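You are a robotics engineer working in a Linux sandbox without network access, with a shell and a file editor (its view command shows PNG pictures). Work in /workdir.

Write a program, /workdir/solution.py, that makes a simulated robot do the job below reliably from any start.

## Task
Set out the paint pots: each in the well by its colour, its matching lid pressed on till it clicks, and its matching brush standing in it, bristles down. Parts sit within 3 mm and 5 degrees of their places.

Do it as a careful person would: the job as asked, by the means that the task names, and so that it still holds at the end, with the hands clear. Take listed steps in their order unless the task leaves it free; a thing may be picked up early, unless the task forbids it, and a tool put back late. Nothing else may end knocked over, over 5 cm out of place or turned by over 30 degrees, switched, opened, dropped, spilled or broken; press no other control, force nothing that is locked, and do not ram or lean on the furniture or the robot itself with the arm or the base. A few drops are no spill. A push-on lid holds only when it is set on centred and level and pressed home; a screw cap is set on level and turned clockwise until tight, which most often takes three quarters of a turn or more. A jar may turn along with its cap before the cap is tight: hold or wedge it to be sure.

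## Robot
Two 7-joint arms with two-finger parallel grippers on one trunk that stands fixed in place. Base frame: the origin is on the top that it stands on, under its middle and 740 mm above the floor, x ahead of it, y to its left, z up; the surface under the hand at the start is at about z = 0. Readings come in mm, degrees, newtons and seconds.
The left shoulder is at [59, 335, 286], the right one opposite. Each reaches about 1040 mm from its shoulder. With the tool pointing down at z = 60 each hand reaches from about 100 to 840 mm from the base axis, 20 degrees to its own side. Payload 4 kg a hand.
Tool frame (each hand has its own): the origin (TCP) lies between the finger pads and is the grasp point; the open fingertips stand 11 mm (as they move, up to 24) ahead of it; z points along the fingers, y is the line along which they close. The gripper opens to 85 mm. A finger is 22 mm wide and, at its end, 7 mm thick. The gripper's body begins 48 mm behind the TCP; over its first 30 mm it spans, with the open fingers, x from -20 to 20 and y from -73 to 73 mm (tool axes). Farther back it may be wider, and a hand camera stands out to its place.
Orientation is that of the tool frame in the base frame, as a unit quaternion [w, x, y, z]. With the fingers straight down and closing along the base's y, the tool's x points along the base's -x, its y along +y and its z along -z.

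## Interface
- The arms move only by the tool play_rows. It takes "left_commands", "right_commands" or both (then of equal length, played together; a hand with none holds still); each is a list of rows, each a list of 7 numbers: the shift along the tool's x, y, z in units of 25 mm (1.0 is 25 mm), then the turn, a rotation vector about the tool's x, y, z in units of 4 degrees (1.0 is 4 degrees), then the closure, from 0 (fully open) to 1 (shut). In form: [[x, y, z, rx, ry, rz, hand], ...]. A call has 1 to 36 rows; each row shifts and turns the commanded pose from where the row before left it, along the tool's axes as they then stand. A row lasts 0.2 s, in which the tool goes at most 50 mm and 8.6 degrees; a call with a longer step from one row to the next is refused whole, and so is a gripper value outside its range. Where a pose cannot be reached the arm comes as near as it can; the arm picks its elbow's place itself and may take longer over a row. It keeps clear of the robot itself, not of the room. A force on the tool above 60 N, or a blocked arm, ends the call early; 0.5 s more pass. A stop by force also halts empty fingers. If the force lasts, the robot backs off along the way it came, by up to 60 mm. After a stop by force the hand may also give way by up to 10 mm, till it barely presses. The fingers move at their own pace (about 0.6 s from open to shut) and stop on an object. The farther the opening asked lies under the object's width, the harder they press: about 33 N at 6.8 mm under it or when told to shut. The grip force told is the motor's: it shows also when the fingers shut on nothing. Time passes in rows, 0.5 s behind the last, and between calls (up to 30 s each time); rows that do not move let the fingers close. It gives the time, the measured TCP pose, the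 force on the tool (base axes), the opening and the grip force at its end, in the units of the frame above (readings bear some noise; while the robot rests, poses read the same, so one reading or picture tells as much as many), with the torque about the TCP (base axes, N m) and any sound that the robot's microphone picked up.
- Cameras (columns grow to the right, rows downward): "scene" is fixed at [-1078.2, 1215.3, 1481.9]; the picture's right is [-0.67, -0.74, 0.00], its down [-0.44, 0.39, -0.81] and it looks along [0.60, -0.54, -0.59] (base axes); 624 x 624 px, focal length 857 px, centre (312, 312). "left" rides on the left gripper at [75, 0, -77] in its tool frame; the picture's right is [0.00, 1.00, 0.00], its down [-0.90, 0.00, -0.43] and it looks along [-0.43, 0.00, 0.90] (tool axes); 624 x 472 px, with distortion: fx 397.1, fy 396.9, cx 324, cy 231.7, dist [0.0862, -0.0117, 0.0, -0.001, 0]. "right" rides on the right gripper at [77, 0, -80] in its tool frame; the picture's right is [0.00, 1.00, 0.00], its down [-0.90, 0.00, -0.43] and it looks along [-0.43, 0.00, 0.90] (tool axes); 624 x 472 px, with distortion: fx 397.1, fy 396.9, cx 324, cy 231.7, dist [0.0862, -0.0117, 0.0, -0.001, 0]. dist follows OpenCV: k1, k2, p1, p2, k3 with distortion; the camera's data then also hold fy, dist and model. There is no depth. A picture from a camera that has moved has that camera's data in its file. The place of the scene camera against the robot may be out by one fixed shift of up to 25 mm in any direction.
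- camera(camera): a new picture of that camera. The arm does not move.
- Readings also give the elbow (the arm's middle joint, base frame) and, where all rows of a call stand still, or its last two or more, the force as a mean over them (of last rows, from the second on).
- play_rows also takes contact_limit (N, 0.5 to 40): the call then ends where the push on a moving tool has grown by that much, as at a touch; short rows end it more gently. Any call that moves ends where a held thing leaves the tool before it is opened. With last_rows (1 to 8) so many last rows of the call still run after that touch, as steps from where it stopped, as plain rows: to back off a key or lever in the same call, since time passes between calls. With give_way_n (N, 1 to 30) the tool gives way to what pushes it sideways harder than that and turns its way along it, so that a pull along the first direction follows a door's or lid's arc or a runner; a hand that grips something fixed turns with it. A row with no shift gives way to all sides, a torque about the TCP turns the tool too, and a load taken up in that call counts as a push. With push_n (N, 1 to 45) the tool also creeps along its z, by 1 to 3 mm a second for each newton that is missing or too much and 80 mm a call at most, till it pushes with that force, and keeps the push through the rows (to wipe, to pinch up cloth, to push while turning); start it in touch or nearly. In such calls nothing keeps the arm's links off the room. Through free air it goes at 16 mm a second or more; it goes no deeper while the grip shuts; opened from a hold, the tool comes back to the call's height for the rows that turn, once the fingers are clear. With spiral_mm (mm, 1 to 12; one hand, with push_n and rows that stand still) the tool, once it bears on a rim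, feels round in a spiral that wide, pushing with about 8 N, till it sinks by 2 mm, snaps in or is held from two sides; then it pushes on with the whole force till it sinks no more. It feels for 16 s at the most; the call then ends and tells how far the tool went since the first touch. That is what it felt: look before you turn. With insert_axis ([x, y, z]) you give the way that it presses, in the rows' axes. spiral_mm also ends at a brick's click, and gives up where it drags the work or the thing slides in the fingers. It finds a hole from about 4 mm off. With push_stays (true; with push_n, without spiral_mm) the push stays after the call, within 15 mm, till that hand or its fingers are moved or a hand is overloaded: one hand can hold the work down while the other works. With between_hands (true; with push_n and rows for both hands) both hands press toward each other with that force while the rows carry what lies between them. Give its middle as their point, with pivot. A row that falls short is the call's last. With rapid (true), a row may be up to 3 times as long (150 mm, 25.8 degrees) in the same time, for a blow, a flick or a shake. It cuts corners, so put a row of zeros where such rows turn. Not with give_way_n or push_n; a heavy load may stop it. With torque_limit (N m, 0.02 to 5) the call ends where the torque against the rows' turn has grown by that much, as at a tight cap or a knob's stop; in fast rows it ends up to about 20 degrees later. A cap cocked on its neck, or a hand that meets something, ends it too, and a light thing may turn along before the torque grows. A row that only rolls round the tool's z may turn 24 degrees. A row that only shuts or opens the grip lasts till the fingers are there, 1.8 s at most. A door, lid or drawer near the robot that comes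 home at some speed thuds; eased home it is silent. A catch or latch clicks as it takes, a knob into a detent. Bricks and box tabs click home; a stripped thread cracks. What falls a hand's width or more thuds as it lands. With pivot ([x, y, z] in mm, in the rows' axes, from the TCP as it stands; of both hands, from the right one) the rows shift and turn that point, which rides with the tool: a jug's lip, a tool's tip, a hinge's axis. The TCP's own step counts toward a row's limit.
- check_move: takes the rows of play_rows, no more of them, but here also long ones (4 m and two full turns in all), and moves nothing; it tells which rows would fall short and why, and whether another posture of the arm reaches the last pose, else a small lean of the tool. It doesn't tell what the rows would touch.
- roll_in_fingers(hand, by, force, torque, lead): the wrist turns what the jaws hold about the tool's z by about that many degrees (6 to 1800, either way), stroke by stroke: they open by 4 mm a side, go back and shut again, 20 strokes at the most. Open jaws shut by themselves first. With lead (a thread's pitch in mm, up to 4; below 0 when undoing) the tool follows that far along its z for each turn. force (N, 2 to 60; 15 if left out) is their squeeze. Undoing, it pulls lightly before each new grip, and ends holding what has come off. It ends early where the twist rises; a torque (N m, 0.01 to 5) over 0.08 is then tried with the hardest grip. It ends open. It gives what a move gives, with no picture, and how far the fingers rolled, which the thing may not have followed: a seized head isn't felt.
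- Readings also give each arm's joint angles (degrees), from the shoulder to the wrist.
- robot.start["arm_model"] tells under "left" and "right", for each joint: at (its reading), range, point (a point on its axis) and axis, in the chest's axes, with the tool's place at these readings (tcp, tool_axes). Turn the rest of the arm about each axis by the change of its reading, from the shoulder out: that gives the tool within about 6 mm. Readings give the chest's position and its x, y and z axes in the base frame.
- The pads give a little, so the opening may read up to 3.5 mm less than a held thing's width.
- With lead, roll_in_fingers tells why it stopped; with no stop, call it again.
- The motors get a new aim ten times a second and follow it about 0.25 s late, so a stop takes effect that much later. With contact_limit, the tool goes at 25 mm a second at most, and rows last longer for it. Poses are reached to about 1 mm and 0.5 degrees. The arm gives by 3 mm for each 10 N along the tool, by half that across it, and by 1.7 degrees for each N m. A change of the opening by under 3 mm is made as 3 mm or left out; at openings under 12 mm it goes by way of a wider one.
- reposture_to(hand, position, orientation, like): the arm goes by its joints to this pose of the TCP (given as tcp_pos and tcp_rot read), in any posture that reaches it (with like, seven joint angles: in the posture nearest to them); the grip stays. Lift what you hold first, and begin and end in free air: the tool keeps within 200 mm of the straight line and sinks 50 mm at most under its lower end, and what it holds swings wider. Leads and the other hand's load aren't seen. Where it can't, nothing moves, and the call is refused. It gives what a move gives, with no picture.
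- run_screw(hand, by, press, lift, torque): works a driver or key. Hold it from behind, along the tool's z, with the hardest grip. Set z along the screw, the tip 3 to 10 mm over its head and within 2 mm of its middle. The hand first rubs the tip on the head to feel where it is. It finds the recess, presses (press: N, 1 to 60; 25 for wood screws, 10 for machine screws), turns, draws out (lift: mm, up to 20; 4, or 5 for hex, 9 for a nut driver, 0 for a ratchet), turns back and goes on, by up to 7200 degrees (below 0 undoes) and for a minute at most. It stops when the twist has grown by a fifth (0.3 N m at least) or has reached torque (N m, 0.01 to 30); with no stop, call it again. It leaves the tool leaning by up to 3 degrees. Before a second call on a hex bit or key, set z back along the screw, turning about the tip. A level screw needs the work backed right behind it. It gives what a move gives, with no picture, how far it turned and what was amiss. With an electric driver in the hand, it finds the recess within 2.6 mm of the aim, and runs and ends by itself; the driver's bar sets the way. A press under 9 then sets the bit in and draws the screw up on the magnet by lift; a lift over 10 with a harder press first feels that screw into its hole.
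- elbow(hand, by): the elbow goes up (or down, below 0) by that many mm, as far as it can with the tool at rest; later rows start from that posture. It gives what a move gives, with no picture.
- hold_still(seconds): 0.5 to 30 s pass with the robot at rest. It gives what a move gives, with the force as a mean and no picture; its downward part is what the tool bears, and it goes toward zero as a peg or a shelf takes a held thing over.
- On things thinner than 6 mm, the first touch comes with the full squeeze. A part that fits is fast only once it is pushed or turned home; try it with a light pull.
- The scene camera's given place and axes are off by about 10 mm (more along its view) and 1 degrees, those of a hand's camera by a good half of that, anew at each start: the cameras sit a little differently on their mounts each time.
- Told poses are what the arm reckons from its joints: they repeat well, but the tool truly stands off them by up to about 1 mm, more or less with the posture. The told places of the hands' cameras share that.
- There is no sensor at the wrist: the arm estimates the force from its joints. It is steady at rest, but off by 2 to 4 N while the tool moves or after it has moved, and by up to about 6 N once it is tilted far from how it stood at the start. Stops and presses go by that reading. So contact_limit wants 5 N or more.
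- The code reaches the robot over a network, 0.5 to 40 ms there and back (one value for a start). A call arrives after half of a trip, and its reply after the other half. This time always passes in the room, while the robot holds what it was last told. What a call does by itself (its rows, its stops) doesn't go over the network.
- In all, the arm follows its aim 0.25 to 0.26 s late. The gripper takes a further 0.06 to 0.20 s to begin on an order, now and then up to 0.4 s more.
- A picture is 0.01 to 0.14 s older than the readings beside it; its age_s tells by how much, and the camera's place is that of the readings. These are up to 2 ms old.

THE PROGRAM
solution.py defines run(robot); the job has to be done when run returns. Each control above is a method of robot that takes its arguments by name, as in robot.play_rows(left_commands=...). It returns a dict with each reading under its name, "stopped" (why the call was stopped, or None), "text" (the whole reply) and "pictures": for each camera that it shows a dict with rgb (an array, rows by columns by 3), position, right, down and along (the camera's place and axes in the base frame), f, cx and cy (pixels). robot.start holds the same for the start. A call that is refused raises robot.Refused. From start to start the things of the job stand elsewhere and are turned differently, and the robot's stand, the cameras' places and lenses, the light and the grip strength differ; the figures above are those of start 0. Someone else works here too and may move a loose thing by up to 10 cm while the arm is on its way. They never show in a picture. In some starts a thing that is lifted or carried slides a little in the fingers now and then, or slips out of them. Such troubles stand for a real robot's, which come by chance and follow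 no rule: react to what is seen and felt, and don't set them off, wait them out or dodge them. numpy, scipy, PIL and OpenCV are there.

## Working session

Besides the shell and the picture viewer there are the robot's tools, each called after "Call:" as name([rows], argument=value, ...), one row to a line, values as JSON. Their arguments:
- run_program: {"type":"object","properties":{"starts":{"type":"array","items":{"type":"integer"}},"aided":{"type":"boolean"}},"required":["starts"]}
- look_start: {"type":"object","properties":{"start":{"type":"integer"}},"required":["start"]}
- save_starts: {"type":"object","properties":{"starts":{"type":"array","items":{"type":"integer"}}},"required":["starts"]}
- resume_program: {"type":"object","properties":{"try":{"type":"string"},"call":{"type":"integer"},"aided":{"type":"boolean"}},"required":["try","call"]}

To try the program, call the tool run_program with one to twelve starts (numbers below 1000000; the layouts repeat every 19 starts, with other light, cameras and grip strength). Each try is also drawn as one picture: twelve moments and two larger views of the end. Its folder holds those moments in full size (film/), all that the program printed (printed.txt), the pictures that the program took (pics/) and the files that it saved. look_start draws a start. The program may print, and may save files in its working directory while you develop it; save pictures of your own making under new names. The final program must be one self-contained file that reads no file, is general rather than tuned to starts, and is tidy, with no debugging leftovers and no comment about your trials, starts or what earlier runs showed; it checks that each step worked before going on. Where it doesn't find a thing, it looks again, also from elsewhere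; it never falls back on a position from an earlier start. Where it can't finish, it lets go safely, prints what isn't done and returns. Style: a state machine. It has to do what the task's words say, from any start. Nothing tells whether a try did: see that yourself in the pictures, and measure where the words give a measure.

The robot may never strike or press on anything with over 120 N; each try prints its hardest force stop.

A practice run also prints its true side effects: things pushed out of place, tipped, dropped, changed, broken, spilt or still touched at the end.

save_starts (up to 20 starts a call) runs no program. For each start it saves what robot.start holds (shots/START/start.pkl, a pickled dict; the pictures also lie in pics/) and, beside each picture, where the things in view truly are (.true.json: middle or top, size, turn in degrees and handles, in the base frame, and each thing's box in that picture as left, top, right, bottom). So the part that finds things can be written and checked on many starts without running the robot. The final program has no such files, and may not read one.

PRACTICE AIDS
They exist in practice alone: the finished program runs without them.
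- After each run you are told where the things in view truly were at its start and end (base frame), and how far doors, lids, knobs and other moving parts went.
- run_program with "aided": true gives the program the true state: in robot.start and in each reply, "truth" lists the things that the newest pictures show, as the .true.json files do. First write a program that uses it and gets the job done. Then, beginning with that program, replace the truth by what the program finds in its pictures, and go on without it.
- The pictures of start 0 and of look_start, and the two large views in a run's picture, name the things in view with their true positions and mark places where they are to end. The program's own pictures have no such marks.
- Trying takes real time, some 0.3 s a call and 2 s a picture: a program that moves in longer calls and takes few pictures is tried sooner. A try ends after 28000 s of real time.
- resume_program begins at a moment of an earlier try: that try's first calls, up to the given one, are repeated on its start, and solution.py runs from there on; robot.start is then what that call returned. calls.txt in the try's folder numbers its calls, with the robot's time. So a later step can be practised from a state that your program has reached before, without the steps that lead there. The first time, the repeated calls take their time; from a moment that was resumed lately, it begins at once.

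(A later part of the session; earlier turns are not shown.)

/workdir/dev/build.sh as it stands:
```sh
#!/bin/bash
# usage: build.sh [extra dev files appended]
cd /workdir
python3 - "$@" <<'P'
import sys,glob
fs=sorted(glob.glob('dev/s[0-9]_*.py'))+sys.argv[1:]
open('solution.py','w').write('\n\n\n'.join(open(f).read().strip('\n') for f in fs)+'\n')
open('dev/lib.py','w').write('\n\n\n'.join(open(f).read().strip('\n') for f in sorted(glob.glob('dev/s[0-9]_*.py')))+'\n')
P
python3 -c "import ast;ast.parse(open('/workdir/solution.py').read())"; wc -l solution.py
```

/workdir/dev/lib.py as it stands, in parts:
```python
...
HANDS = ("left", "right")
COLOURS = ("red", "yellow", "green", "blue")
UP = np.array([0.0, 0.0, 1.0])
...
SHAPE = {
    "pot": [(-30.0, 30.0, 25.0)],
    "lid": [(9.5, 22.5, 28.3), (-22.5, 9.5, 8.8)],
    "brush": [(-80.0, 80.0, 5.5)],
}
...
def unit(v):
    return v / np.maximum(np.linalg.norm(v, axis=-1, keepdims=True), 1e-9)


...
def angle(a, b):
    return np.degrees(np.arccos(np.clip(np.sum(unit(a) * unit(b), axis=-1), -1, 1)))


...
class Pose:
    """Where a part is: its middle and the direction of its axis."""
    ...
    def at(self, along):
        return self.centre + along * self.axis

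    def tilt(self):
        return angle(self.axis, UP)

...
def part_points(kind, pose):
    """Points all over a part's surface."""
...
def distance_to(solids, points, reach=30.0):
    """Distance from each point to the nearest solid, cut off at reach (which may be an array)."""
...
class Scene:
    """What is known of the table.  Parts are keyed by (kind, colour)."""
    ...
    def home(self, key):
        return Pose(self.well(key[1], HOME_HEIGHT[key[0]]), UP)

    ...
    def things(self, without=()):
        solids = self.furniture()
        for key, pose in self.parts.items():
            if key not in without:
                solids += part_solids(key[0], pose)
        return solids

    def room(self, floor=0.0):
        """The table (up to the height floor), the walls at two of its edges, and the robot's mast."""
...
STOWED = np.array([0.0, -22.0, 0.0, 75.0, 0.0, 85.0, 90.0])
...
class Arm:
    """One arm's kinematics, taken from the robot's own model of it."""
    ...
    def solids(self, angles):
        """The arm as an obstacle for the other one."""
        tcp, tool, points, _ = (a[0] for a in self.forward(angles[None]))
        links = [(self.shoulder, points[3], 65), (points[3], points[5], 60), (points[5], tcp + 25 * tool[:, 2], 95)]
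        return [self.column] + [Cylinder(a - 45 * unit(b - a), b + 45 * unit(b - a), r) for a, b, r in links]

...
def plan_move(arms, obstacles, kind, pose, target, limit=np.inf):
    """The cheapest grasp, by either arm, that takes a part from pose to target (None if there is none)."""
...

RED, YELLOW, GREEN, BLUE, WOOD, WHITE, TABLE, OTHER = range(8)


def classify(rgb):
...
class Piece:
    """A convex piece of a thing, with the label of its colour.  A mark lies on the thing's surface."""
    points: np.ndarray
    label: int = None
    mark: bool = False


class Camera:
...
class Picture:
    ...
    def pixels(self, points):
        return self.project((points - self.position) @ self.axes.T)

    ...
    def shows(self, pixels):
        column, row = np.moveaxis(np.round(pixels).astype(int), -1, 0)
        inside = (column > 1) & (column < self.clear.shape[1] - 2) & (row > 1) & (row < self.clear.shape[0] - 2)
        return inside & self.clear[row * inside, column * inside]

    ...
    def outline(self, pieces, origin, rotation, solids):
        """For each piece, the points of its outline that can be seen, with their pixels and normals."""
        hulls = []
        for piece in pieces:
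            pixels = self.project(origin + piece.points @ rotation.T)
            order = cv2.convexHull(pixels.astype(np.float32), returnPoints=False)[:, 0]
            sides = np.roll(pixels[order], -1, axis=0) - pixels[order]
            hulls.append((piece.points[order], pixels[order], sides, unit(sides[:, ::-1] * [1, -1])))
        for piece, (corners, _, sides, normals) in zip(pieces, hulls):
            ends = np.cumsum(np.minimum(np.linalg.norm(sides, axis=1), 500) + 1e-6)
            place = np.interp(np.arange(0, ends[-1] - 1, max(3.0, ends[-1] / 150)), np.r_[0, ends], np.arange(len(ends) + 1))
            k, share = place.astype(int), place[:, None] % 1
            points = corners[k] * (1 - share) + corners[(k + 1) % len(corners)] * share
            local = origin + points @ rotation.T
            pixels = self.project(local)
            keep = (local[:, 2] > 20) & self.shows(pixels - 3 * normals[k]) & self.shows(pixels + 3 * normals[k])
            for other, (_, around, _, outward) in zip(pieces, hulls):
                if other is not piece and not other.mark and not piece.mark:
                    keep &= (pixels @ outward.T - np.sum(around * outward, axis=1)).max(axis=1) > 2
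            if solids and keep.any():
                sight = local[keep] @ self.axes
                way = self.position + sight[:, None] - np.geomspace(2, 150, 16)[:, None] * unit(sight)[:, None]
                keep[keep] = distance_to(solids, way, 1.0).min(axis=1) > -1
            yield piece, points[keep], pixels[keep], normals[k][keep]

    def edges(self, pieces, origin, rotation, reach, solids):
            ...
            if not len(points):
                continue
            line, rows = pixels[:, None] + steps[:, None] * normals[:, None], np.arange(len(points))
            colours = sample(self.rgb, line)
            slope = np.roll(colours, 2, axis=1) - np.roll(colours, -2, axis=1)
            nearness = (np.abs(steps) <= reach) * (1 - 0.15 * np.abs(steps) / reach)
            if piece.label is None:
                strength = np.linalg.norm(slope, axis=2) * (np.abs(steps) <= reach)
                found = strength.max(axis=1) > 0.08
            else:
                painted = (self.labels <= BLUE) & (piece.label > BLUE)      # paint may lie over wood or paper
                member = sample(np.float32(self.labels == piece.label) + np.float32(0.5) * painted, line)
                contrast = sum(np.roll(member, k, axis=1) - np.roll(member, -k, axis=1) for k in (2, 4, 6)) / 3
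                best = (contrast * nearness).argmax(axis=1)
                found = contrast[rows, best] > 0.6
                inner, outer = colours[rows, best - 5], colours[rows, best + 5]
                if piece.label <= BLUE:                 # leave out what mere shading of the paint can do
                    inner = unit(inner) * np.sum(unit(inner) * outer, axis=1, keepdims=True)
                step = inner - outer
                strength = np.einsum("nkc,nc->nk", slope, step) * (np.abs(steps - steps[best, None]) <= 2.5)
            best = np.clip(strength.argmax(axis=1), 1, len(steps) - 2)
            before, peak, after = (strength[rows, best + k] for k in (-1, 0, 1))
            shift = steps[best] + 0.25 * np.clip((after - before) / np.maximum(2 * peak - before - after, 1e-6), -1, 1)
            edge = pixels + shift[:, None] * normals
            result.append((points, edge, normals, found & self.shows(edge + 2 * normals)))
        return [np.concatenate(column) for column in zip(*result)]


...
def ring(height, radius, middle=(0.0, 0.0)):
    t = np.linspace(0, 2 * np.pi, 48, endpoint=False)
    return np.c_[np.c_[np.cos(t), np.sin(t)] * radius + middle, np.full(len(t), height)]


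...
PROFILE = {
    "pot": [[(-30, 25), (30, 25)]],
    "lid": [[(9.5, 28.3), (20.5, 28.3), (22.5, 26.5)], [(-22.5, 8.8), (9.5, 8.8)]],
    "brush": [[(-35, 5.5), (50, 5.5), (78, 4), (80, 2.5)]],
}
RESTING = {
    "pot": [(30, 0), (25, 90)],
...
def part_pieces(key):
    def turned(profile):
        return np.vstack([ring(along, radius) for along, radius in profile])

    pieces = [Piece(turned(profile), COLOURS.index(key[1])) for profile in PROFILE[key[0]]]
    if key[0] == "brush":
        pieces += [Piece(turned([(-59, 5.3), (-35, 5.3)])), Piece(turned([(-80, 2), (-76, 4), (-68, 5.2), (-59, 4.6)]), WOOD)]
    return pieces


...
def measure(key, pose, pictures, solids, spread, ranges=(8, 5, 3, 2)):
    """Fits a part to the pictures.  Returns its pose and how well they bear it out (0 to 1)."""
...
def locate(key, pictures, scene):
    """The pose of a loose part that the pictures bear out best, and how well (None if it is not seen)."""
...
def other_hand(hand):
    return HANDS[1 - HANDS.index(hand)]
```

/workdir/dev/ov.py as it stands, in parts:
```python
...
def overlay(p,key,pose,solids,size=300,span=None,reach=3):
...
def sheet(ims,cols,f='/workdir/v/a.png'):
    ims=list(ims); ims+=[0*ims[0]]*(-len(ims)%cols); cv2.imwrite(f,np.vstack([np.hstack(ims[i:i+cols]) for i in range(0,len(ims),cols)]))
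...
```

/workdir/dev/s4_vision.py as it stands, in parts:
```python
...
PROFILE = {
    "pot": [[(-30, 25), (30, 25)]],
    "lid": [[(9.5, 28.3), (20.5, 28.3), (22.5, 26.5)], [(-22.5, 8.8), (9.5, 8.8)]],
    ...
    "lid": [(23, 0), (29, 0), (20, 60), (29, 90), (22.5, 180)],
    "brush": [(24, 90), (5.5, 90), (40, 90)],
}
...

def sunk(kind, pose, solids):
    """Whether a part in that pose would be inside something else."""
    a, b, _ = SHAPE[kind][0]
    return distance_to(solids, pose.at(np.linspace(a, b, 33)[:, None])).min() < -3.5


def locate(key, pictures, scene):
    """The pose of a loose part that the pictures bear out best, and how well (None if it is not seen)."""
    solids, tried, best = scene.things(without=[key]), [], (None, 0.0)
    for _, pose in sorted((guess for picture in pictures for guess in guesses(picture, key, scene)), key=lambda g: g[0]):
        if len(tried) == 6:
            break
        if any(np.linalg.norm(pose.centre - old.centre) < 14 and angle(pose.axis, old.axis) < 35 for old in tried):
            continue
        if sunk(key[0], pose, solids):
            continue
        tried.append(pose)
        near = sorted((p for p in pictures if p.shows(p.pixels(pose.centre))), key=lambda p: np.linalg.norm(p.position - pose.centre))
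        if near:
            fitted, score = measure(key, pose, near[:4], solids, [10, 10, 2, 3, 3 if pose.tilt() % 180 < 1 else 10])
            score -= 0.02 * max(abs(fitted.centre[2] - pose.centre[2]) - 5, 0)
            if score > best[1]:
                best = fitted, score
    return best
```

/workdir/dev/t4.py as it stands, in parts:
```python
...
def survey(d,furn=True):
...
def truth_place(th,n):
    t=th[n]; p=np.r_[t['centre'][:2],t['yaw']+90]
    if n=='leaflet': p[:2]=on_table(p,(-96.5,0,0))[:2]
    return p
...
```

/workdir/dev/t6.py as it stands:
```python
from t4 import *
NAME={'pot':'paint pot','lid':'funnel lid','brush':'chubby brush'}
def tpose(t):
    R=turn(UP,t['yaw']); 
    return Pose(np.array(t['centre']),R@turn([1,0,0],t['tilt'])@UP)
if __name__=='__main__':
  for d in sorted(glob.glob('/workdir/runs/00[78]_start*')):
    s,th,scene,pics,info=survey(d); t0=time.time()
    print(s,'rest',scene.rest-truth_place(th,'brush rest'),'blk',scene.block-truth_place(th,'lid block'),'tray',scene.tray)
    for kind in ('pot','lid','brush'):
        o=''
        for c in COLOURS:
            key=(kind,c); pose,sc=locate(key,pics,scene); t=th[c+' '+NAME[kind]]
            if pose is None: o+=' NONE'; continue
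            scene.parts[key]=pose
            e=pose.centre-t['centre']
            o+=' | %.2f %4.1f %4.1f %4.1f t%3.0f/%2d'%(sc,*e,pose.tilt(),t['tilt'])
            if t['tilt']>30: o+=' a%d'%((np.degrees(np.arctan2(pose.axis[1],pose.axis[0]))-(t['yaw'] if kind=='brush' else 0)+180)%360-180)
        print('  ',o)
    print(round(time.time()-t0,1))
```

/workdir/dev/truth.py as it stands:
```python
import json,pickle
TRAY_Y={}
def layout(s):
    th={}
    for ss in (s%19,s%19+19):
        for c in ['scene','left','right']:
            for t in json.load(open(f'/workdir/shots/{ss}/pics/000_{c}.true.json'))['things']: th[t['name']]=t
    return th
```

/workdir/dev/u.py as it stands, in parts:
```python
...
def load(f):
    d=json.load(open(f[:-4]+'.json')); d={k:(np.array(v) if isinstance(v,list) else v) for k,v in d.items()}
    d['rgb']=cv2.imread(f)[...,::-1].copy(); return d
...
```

View /workdir/v/a.png

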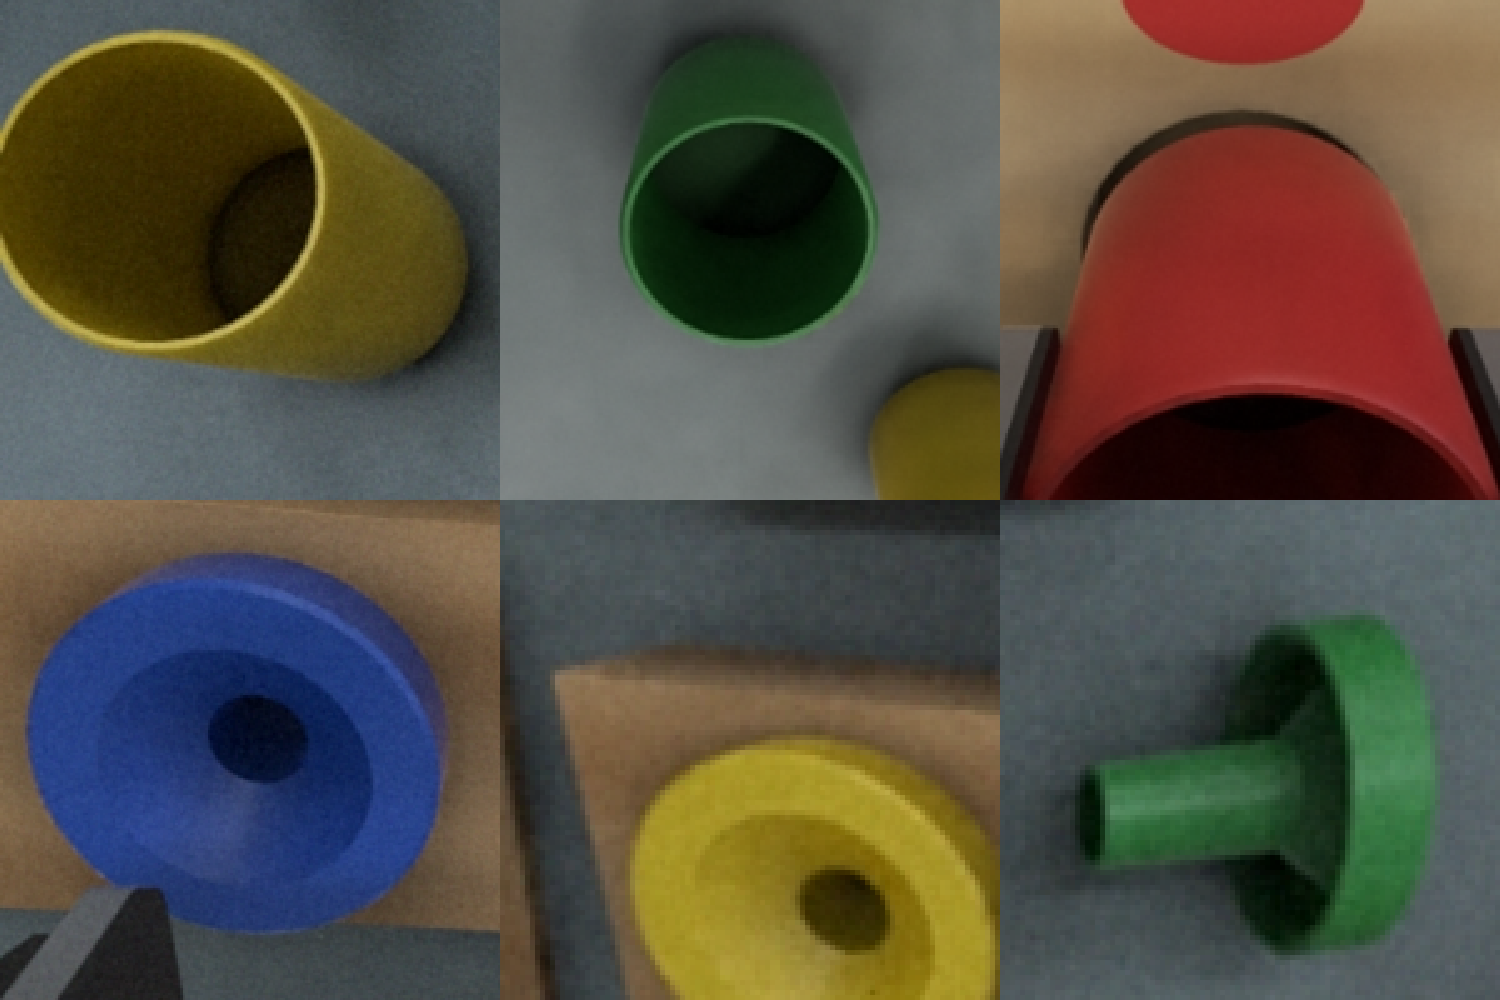

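```bash
cd /workdir; python3 - <<'E'
s=open('dev/s4_vision.py').read()
s=s.replace("RED, YELLOW, GREEN, BLUE, WOOD, WHITE, TABLE, OTHER = range(8)","RED, YELLOW, GREEN, BLUE, WOOD, WHITE, TABLE, OTHER = range(8)\nHOLLOW = -1         # not a colour: an opening, which is darker than what is round it\nSHADE = 0.6")
s=s.replace("""    mark: bool = False
""","""    mark: bool = False
    cone: float = 180.0         # it can be seen from within this angle of the thing's axis
""")
s=s.replace("""        hulls = []
        for piece in pieces:
""","""        pieces = [q for q in pieces if angle(-origin - rotation @ q.points.mean(axis=0), rotation[:, 2]) <= q.cone]
        hulls = []
        for piece in pieces:
""")
s=s.replace("if other is not piece and not other.mark and not piece.mark:","if other is not piece and not piece.mark:").replace(".max(axis=1) > 2\n",".max(axis=1) > 3\n")
s=s.replace("""                found = strength.max(axis=1) > 0.08
""","""                found = strength.max(axis=1) > 0.08
            elif piece.label == HOLLOW:
                strength = -slope.max(axis=2, initial=-9, where=colours == colours.max(axis=2, keepdims=True)) * nearness
                found = strength.max(axis=1) > 0.05
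""")
s=s.replace("""                if piece.label <= BLUE:                 # leave out what mere shading of the paint can do
                    inner = unit(inner) * np.sum(unit(inner) * outer, axis=1, keepdims=True)
                step = inner - outer
""","""                step = inner - outer                    # less most of what mere shading can do
                step -= SHADE * unit(inner) * np.sum(unit(inner) * step, axis=1, keepdims=True)
""")
s=s.replace("""    if key[0] == "brush":
        pieces +=""","""    if key[0] in OPENING:
        along, radius, cone = OPENING[key[0]]
        pieces.append(Piece(ring(along, radius), HOLLOW, True, cone))
    if key[0] == "brush":
        pieces +=""")
s=s.replace("RESTING = {","OPENING = {\"pot\": (30.0, 23.5, 75.0), \"lid\": (8.0, 6.5, 35.0)}\nRESTING = {")
s=s.replace("""                strength = -slope.max(axis=2, initial=-9, where=colours == colours.max(axis=2, keepdims=True)) * nearness
""","""                strength = -slope.mean(axis=2) * nearness
""")
open('dev/s4_vision.py','w').write(s)
E
dev/build.sh; cd dev; cat > t8.py <<'E'
from ov import *
import lib,os
if not os.path.exists('/tmp/sv.pkl'):
    D=[]
    for d in sorted(glob.glob('/workdir/runs/00[78]_start*'))[:8]:
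        s,th,scene,pics,info=survey(d)
        for kind in ('pot','lid','brush'):
            for c in COLOURS:
                key=(kind,c); pose,sc=locate(key,pics,scene); t=th[c+' '+NAME[kind]]
                if pose is None: continue
                ax=UP if t['tilt']<10 else pose.axis
                pose=Pose(np.array(t['centre']),ax); scene.parts[key]=pose
        for p in pics: p.frame=None; p.rgb=p.rgb.astype(np.float16)
        D.append((th,scene,pics))
    pickle.dump(D,open('/tmp/sv.pkl','wb'))
D=pickle.load(open('/tmp/sv.pkl','rb'))
for th,scene,pics in D:
    for p in pics: p.rgb=p.rgb.astype(np.float32)
def ev(kind,tag):
    E=[]
    for th,scene,pics in D:
        for c in COLOURS:
            key=(kind,c); t=th[c+' '+NAME[kind]]
            if key not in scene.parts: continue
            pose=scene.parts[key]
            near=sorted((p for p in pics if p.shows(p.pixels(pose.centre))), key=lambda p: np.linalg.norm(p.position - pose.centre))[:3]
            f,sc=measure(key,pose,near,scene.things([key]),[10,10,5,6,6],(4,3,2))
            E.append([*(f.centre-pose.centre),f.tilt()-t['tilt'],sc])
    E=np.array(E); print(tag,'mean',np.round(E.mean(0),2).tolist(),'sd',np.round(E.std(0),2).tolist(),np.round(E[:,4].reshape(-1,4).mean(0),2).tolist() if len(E)%4==0 else '')
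if __name__=='__main__':
    for r in (23,23.6,24.2):
        lib.OPENING['pot']=(30,r,75); ev('pot',f'rim {r}')
    lib.OPENING['pot']=(30,23.6,75)
    for pr in ([(-30,23),(-28,25),(30,25)],[(-30,22),(-27,25),(30,25)],[(-30,23.5),(30,25)],[(-30,22),(30,25)],[(-30,21),(-26,24.5),(30,24.5)]):
        lib.PROFILE['pot']=[pr]; ev('pot',pr)
    for z in (12,10,8,6,4):
        lib.OPENING['lid']=(z,6.5,35); ev('lid',z)
E
python3 t8.py
```

```text
1091 solution.py
rim 23 mean [-0.37, 0.77, -1.05, 0.42, 0.94] sd [1.14, 1.22, 1.92, 0.18, 0.08] [0.97, 0.95, 0.87, 0.96]
rim 23.6 mean [-0.47, 1.28, -2.58, 0.78, 0.85] sd [1.65, 1.8, 3.99, 0.39, 0.12] [0.92, 0.81, 0.76, 0.91]
rim 24.2 mean [-0.55, 1.7, -3.89, 1.48, 0.74] sd [2.19, 2.35, 5.78, 0.56, 0.16] [0.84, 0.67, 0.63, 0.84]
[(-30, 23), (-28, 25), (30, 25)] mean [-0.42, 1.05, -2.91, 1.36, 0.85] sd [1.43, 1.52, 3.29, 0.41, 0.12] [0.92, 0.8, 0.76, 0.91]
[(-30, 22), (-27, 25), (30, 25)] mean [-0.37, 0.89, -2.99, 1.68, 0.84] sd [1.32, 1.37, 2.99, 0.51, 0.12] [0.91, 0.8, 0.75, 0.91]
[(-30, 23.5), (30, 25)] mean [-0.19, 0.18, -1.7, 1.77, 0.83] sd [1.27, 1.06, 3.04, 0.66, 0.1] [0.89, 0.8, 0.77, 0.87]
[(-30, 22), (30, 25)] mean [0.16, -0.75, -0.86, 3.44, 0.73] sd [1.38, 1.41, 2.96, 0.53, 0.09] [0.77, 0.69, 0.7, 0.77]
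[(-30, 21), (-26, 24.5), (30, 24.5)] mean [-0.23, 0.23, -2.37, 2.34, 0.84] sd [1.13, 0.83, 2.3, 0.77, 0.11] [0.9, 0.81, 0.76, 0.9]
12 mean [0.08, 0.33, 1.14, 1.26, 0.9] sd [0.76, 0.96, 1.35, 1.8, 0.06] [0.9, 0.92, 0.86, 0.91]
10 mean [0.15, 0.3, 1.12, 1.42, 0.91] sd [0.81, 1.03, 1.34, 2.11, 0.05] [0.91, 0.92, 0.87, 0.92]
8 mean [0.37, 0.17, 0.81, 1.82, 0.88] sd [0.94, 1.26, 1.4, 2.4, 0.06] [0.87, 0.89, 0.85, 0.91]
6 mean [0.42, 0.1, 0.86, 2.22, 0.87] sd [0.98, 1.18, 1.29, 2.68, 0.06] [0.87, 0.87, 0.85, 0.89]
4 mean [0.25, 0.2, 0.95, 1.82, 0.88] sd [0.9, 1.17, 1.29, 2.19, 0.06] [0.89, 0.88, 0.86, 0.9]
```

```bash
cd /workdir/dev; cat > t9.py <<'E'
from t8 import *
for r in (22.4,22.7,23):
  for pr in ([(-30,25),(30,25)],[(-30,24),(-29,25),(30,25)],[(-30,24.5),(30,24.5)]):
    lib.OPENING['pot']=(30,r,75); lib.PROFILE['pot']=[pr]; ev('pot',f'rim {r} {pr}')
lib.OPENING['lid']=(10.5,6.5,35)
for sh in (0,.4,.6,.8):
    lib.SHADE=sh; ev('lid',sh); ev('brush',sh)
lib.SHADE=.6
for r in (6.2,6.8,7.1):
    lib.OPENING['lid']=(10.5,r,35); ev('lid',r)
E
python3 t9.py
```

```text
rim 22.4 [(-30, 25), (30, 25)] mean [-0.26, 0.41, 0.38, 0.79, 0.89] sd [0.92, 0.97, 1.02, 0.34, 0.09] [0.9, 0.92, 0.86, 0.86]
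rim 22.4 [(-30, 24), (-29, 25), (30, 25)] mean [-0.24, 0.34, 0.23, 0.52, 0.89] sd [0.88, 0.98, 1.16, 0.23, 0.09] [0.9, 0.93, 0.87, 0.86]
rim 22.4 [(-30, 24.5), (30, 24.5)] mean [-0.15, -0.25, 1.68, 0.49, 0.95] sd [1.05, 0.91, 1.4, 0.31, 0.08] [0.98, 0.96, 0.89, 0.96]
rim 22.7 [(-30, 25), (30, 25)] mean [-0.31, 0.54, -0.2, 0.58, 0.92] sd [0.98, 0.99, 1.11, 0.25, 0.08] [0.93, 0.95, 0.87, 0.94]
rim 22.7 [(-30, 24), (-29, 25), (30, 25)] mean [-0.28, 0.41, -0.19, 0.37, 0.93] sd [0.94, 0.92, 1.01, 0.14, 0.08] [0.93, 0.95, 0.87, 0.94]
rim 22.7 [(-30, 24.5), (30, 24.5)] mean [-0.2, 0.03, 0.63, 0.33, 0.95] sd [1.0, 0.73, 1.13, 0.19, 0.08] [0.98, 0.96, 0.89, 0.96]
rim 23 [(-30, 25), (30, 25)] mean [-0.37, 0.77, -1.05, 0.42, 0.94] sd [1.14, 1.22, 1.92, 0.18, 0.08] [0.97, 0.95, 0.87, 0.96]
rim 23 [(-30, 24), (-29, 25), (30, 25)] mean [-0.33, 0.64, -1.06, 0.36, 0.94] sd [1.07, 1.1, 1.73, 0.21, 0.08] [0.97, 0.95, 0.88, 0.96]
rim 23 [(-30, 24.5), (30, 24.5)] mean [-0.25, 0.3, -0.39, 0.39, 0.94] sd [1.07, 0.79, 1.68, 0.26, 0.08] [0.97, 0.96, 0.89, 0.96]
0 mean [0.23, 0.3, 0.89, 1.83, 0.89] sd [0.89, 1.09, 1.45, 2.74, 0.06] [0.91, 0.91, 0.85, 0.88]
0 mean [0.41, -0.2, 0.62, -0.13, 0.86] sd [0.99, 1.17, 1.07, 1.06, 0.04] [0.84, 0.86, 0.84, 0.88]
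0.4 mean [0.18, 0.31, 1.01, 1.66, 0.9] sd [0.82, 1.04, 1.38, 2.5, 0.05] [0.92, 0.92, 0.86, 0.92]
0.4 mean [0.39, -0.21, 0.62, -0.13, 0.87] sd [0.99, 1.17, 1.08, 1.06, 0.04] [0.86, 0.87, 0.87, 0.89]
0.6 mean [0.14, 0.31, 1.12, 1.41, 0.91] sd [0.8, 1.01, 1.33, 2.07, 0.05] [0.92, 0.92, 0.87, 0.94]
0.6 mean [0.39, -0.22, 0.63, -0.14, 0.87] sd [1.0, 1.18, 1.1, 1.03, 0.03] [0.86, 0.87, 0.87, 0.9]
0.8 mean [0.12, 0.29, 1.02, 1.29, 0.92] sd [0.79, 1.02, 1.7, 1.8, 0.05] [0.93, 0.93, 0.89, 0.95]
0.8 mean [0.42, -0.24, 0.63, -0.16, 0.88] sd [0.99, 1.2, 1.17, 0.99, 0.03] [0.86, 0.88, 0.88, 0.9]
6.2 mean [0.12, 0.33, 1.12, 1.37, 0.89] sd [0.8, 1.04, 1.36, 2.03, 0.06] [0.87, 0.91, 0.86, 0.9]
6.8 mean [0.15, 0.29, 1.11, 1.36, 0.92] sd [0.78, 0.96, 1.32, 1.94, 0.05] [0.92, 0.93, 0.87, 0.94]
7.1 mean [0.1, 0.28, 1.1, 1.16, 0.92] sd [0.77, 0.91, 1.31, 1.68, 0.05] [0.92, 0.93, 0.87, 0.94]
```

```bash
cd /workdir; python3 - <<'E'
s=open('dev/s4_vision.py').read()
s=s.replace("\nSHADE = 0.6","").replace("SHADE *","0.7 *")
s=s.replace('"pot": [[(-30, 25), (30, 25)]]','"pot": [[(-30, 24.6), (30, 24.6)]]').replace('(30.0, 23.5, 75.0), "lid": (8.0, 6.5, 35.0)','(30.0, 22.8, 75.0), "lid": (10.5, 7.0, 35.0)')
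a=s.index("def sunk"); b=s.index("def locate")
s=s[:a]+'''def rests(kind, pose, solids):
    """Whether a part could lie so: on something, and inside nothing."""
    a, b, _ = SHAPE[kind][0]
    points = part_points(kind, pose)
    borne = min(points[:, 2].min(), distance_to(solids, points).min()) < 5
    return borne and distance_to(solids, pose.at(np.linspace(a, b, 81)[:, None])).min() > -3.5


'''+s[b:]
s=s.replace("if sunk(key[0], pose, solids):","if not rests(key[0], pose, solids):")
s=s.replace('"brush": [(24, 90), (5.5, 90), (40, 90)]','"brush": [(24, 90), (5.5, 90), (33.5, 90), (43.5, 90)]')
open('dev/s4_vision.py','w').write(s)
E
dev/build.sh; cd dev; cat > t6b.py <<'E'
from ov import *
ims=[]
for d in sorted(sum([glob.glob('/workdir/runs/'+a) for a in sys.argv[1:]],[])):
    s,th,scene,pics,info=survey(d); o=''
    for kind in ('pot','lid','brush'):
        for c in COLOURS:
            key=(kind,c); pose,sc=locate(key,pics,scene); t=th[c+' '+NAME[kind]]
            if pose is None: o+=f' NONE {key}'; continue
            scene.parts[key]=pose; e=pose.centre-t['centre']
            if sc<.8 or np.linalg.norm(e)>3.5 or abs(pose.tilt()-t['tilt'])>4:
                o+=' | %s %s %.2f %4.1f %4.1f %4.1f t%3.0f/%2d'%(*key,sc,*e,pose.tilt(),t['tilt'])
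                near=sorted((p for p in pics if p.shows(p.pixels(pose.centre))), key=lambda p: np.linalg.norm(p.position - pose.centre))
                if sc<.75 or np.linalg.norm(e)>6: ims+=[overlay(p,key,pose,scene.things([key])) for p in near[:2]]
    print(s,o)
if ims: sheet(ims,5)
E
python3 t6b.py '00[78]_start*'
```

```text
1092 solution.py
0 
7  | brush blue 0.89 -3.1  1.1  1.4 t 90/90
1  | lid yellow 0.77  0.9 -1.4  1.0 t  3/ 0
10  | pot green 0.52 -1.7 -0.4  0.2 t  0/ 0
2 
3 
4 
5 
6  | brush red 0.90 -37.5 -25.4 -0.1 t 90/90
8 
9  | lid green 0.79  1.1  0.0  0.1 t 60/61
```

View /workdir/v/a.png

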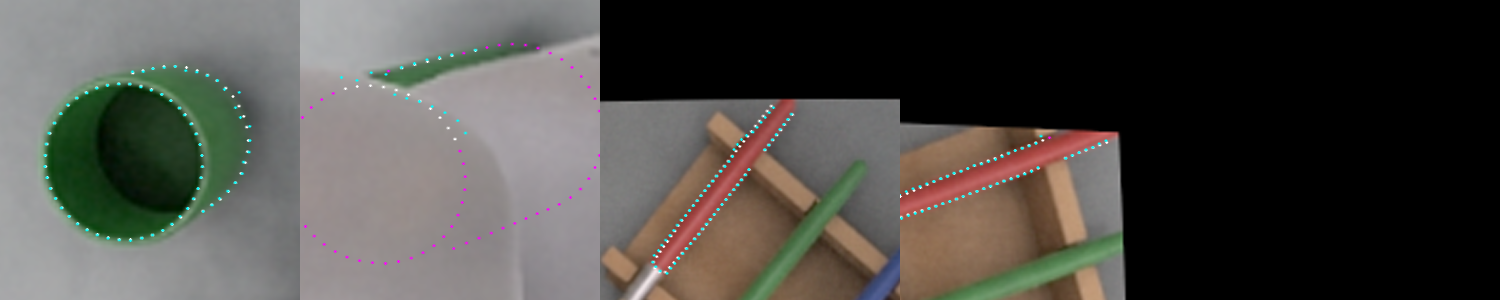

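```bash
cd /workdir
cd dev; cat > t10.py <<'E'
from t6 import *
TRAY={0:(260,-30),1:(210,-80),2:(310,20),3:(310,20),4:(310,-180),5:(310,-80),6:(310,-180),7:(310,20),8:(310,20),9:(310,20),10:(260,70),16:(310,20),11:(260,-180),12:(260,20),13:(210,-130),14:(310,20),15:(260,-180),17:(310,20),18:(260,-30)}
def tscene(s):
    th=layout(s); tx,ty=TRAY[s]
    sc=Scene(tray=np.array([tx,ty,0.]),block=truth_place(th,'lid block'),rest=truth_place(th,'brush rest'),leaflet=truth_place(th,'leaflet'),table=np.array([[tx-365,tx+480],[ty-600,ty+600.]]))
    sc.wells=dict(zip(COLOURS,(120,40,-40,-120)))
    for kind in NAME:
        for c in COLOURS: sc.parts[kind,c]=tpose(th[c+' '+NAME[kind]])
    return sc
start=pickle.load(open('/workdir/shots/0/start.pkl','rb')); arms={h:Arm(start,h) for h in HANDS}
if __name__=='__main__':
    import os
    if not os.path.exists('/tmp/ax.pkl'):
        AX={}
        for d in glob.glob('/workdir/runs/00[78]_start*'):
            s,th,scene,pics,info=survey(d)
            for c in COLOURS:
                if th[c+' funnel lid']['tilt']>30: AX[s,c]=locate(('lid',c),pics,scene)[0].axis
        pickle.dump(AX,open('/tmp/ax.pkl','wb'))
    AX=pickle.load(open('/tmp/ax.pkl','rb'))
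    for s in map(int,sys.argv[1:]):
        sc=tscene(s); t0=time.time()
        for (ss,c),a in AX.items():
            if ss==s: sc.parts['lid',c].axis=a
        o=''
        for kind in NAME:
            for c in COLOURS:
                key=kind,c
                obs={h:sc.room()+sc.things([key])+arms[other_hand(h)].solids(STOWED) for h in HANDS}
                target=sc.home(key)
                if kind=='brush': target.centre[2]+=15
                p=plan_move(arms,obs,kind,sc.parts[key],target)
                o+=' NONE' if p is None else ' %s%d/%.1f'%(p.hand[0],np.round(np.degrees(np.arctan2(p.held.axis[0],-p.held.axis[2]))),p.cost)+('*' if kind=='lid' and sc.parts[key].tilt()>30 else '')
                sc.parts[key]=sc.home(key)
            o+=' |'
        print(s,o,round(time.time()-t0),flush=True)
E
(python3 t10.py 0 1 2 3 4 5 6 7 8 > /tmp/o1 &  python3 t10.py 9 10 11 12 13 14 15 16 17 18 > /tmp/o2; wait); cat /tmp/o1 /tmp/o2
```

```text
0  r0/0.3 l0/0.6 l0/1.3 r-15/1.5 | r0/2.9 r0/3.0 r0/1.6 NONE | l-90/4.0 l-75/4.4 l-75/8.5 l-75/5.8 | 9
1  r0/0.5 r0/0.8 r-15/1.7 r-15/1.5 | r-60/6.2* NONE l45/6.3* NONE | l-75/4.1 l-60/4.8 r90/5.4 r-90/5.8 | 13
2  l0/0.7 l0/0.8 r15/1.6 r0/0.7 | NONE r15/2.9* l-45/5.1* NONE | l-90/4.4 l-90/5.0 l-90/4.9 r-90/4.5 | 10
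3  r0/0.5 l0/1.0 l-15/1.5 r0/0.8 | NONE r0/1.3 NONE NONE | l-90/3.6 l-75/3.9 l-90/4.4 l-75/4.5 | 9
4  l0/0.3 r0/1.1 r-15/1.5 l0/0.6 | NONE NONE l15/2.9* NONE | r-75/4.5 l-60/4.4 r-75/5.1 r-90/3.8 | 10
5  l0/0.3 r0/0.5 r-15/1.6 r-15/1.3 | r0/2.9 l0/3.0 l-45/5.2* l-15/3.5 | l-90/3.9 l-75/3.5 l-90/6.8 r-90/4.7 | 9
6  l0/0.3 l0/0.4 l-15/1.5 r-15/1.4 | NONE NONE NONE NONE | r-75/4.1 r-75/4.8 r-75/4.4 r-90/4.2 | 9
7  l-15/1.2 l0/0.6 r-30/2.3 r0/0.6 | NONE r15/2.9* NONE l-45/5.9* | l-75/3.9 l-75/3.7 l-75/3.7 l-75/3.8 | 12
8  r0/0.4 l0/1.3 r-15/1.5 r0/0.6 | NONE r0/1.3 NONE NONE | l-90/4.1 l-75/3.5 l-75/4.2 l-75/4.0 | 10
9  l0/0.7 l0/0.7 r0/0.8 r0/0.6 | NONE r0/1.3 l-30/5.1* l-30/3.8* | l-90/3.9 l-75/3.4 l-75/3.9 l-75/3.5 | 11
10  r0/0.3 l-15/1.4 l-45/3.2 r0/0.5 | NONE l-45/5.0* r0/1.6 NONE | l-90/3.7 l-75/5.2 l-90/6.4 l-75/7.9 | 10
11  l0/0.3 l0/0.4 r-15/1.4 l0/0.6 | NONE r0/1.9 l0/1.2 NONE | r-75/4.1 r-75/4.8 r-75/4.4 r-90/4.4 | 9
12  r0/0.4 r0/0.5 l-15/1.6 r-15/1.4 | l-45/6.2* NONE NONE NONE | l-90/4.0 l-75/3.7 l-75/4.0 l-75/3.6 | 8
13  r0/0.5 l-15/1.4 r-15/1.4 l-15/1.6 | l0/1.2 NONE l0/2.0 NONE | r-75/4.2 NONE r-75/4.5 r-90/4.8 | 9
14  r0/0.3 l0/0.5 r0/1.0 r0/0.6 | NONE r0/2.2 l0/1.3 NONE | l-60/3.9 l-75/3.7 l-75/3.7 l-75/3.8 | 9
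15  r0/0.5 l-15/1.4 r-15/1.6 l-15/1.6 | r-15/3.7 NONE l0/1.3 NONE | r-75/4.4 l-60/4.3 r-75/4.5 r-90/3.7 | 9
16  l-15/1.2 l-15/1.5 l-15/1.5 r0/0.7 | NONE NONE NONE NONE | l-75/3.8 l-75/3.3 l-75/3.4 l-75/3.4 | 9
17  r0/0.4 l0/0.5 l0/1.3 r0/0.8 | NONE NONE l0/1.3 NONE | l-90/4.5 l-90/4.8 r-90/4.7 r-90/3.9 | 12
18  r0/0.5 l-15/1.5 r-30/2.5 l-15/1.5 | NONE NONE r0/1.5 NONE | l-90/4.6 r90/6.1 r90/5.1 r-90/4.1 | 11
```

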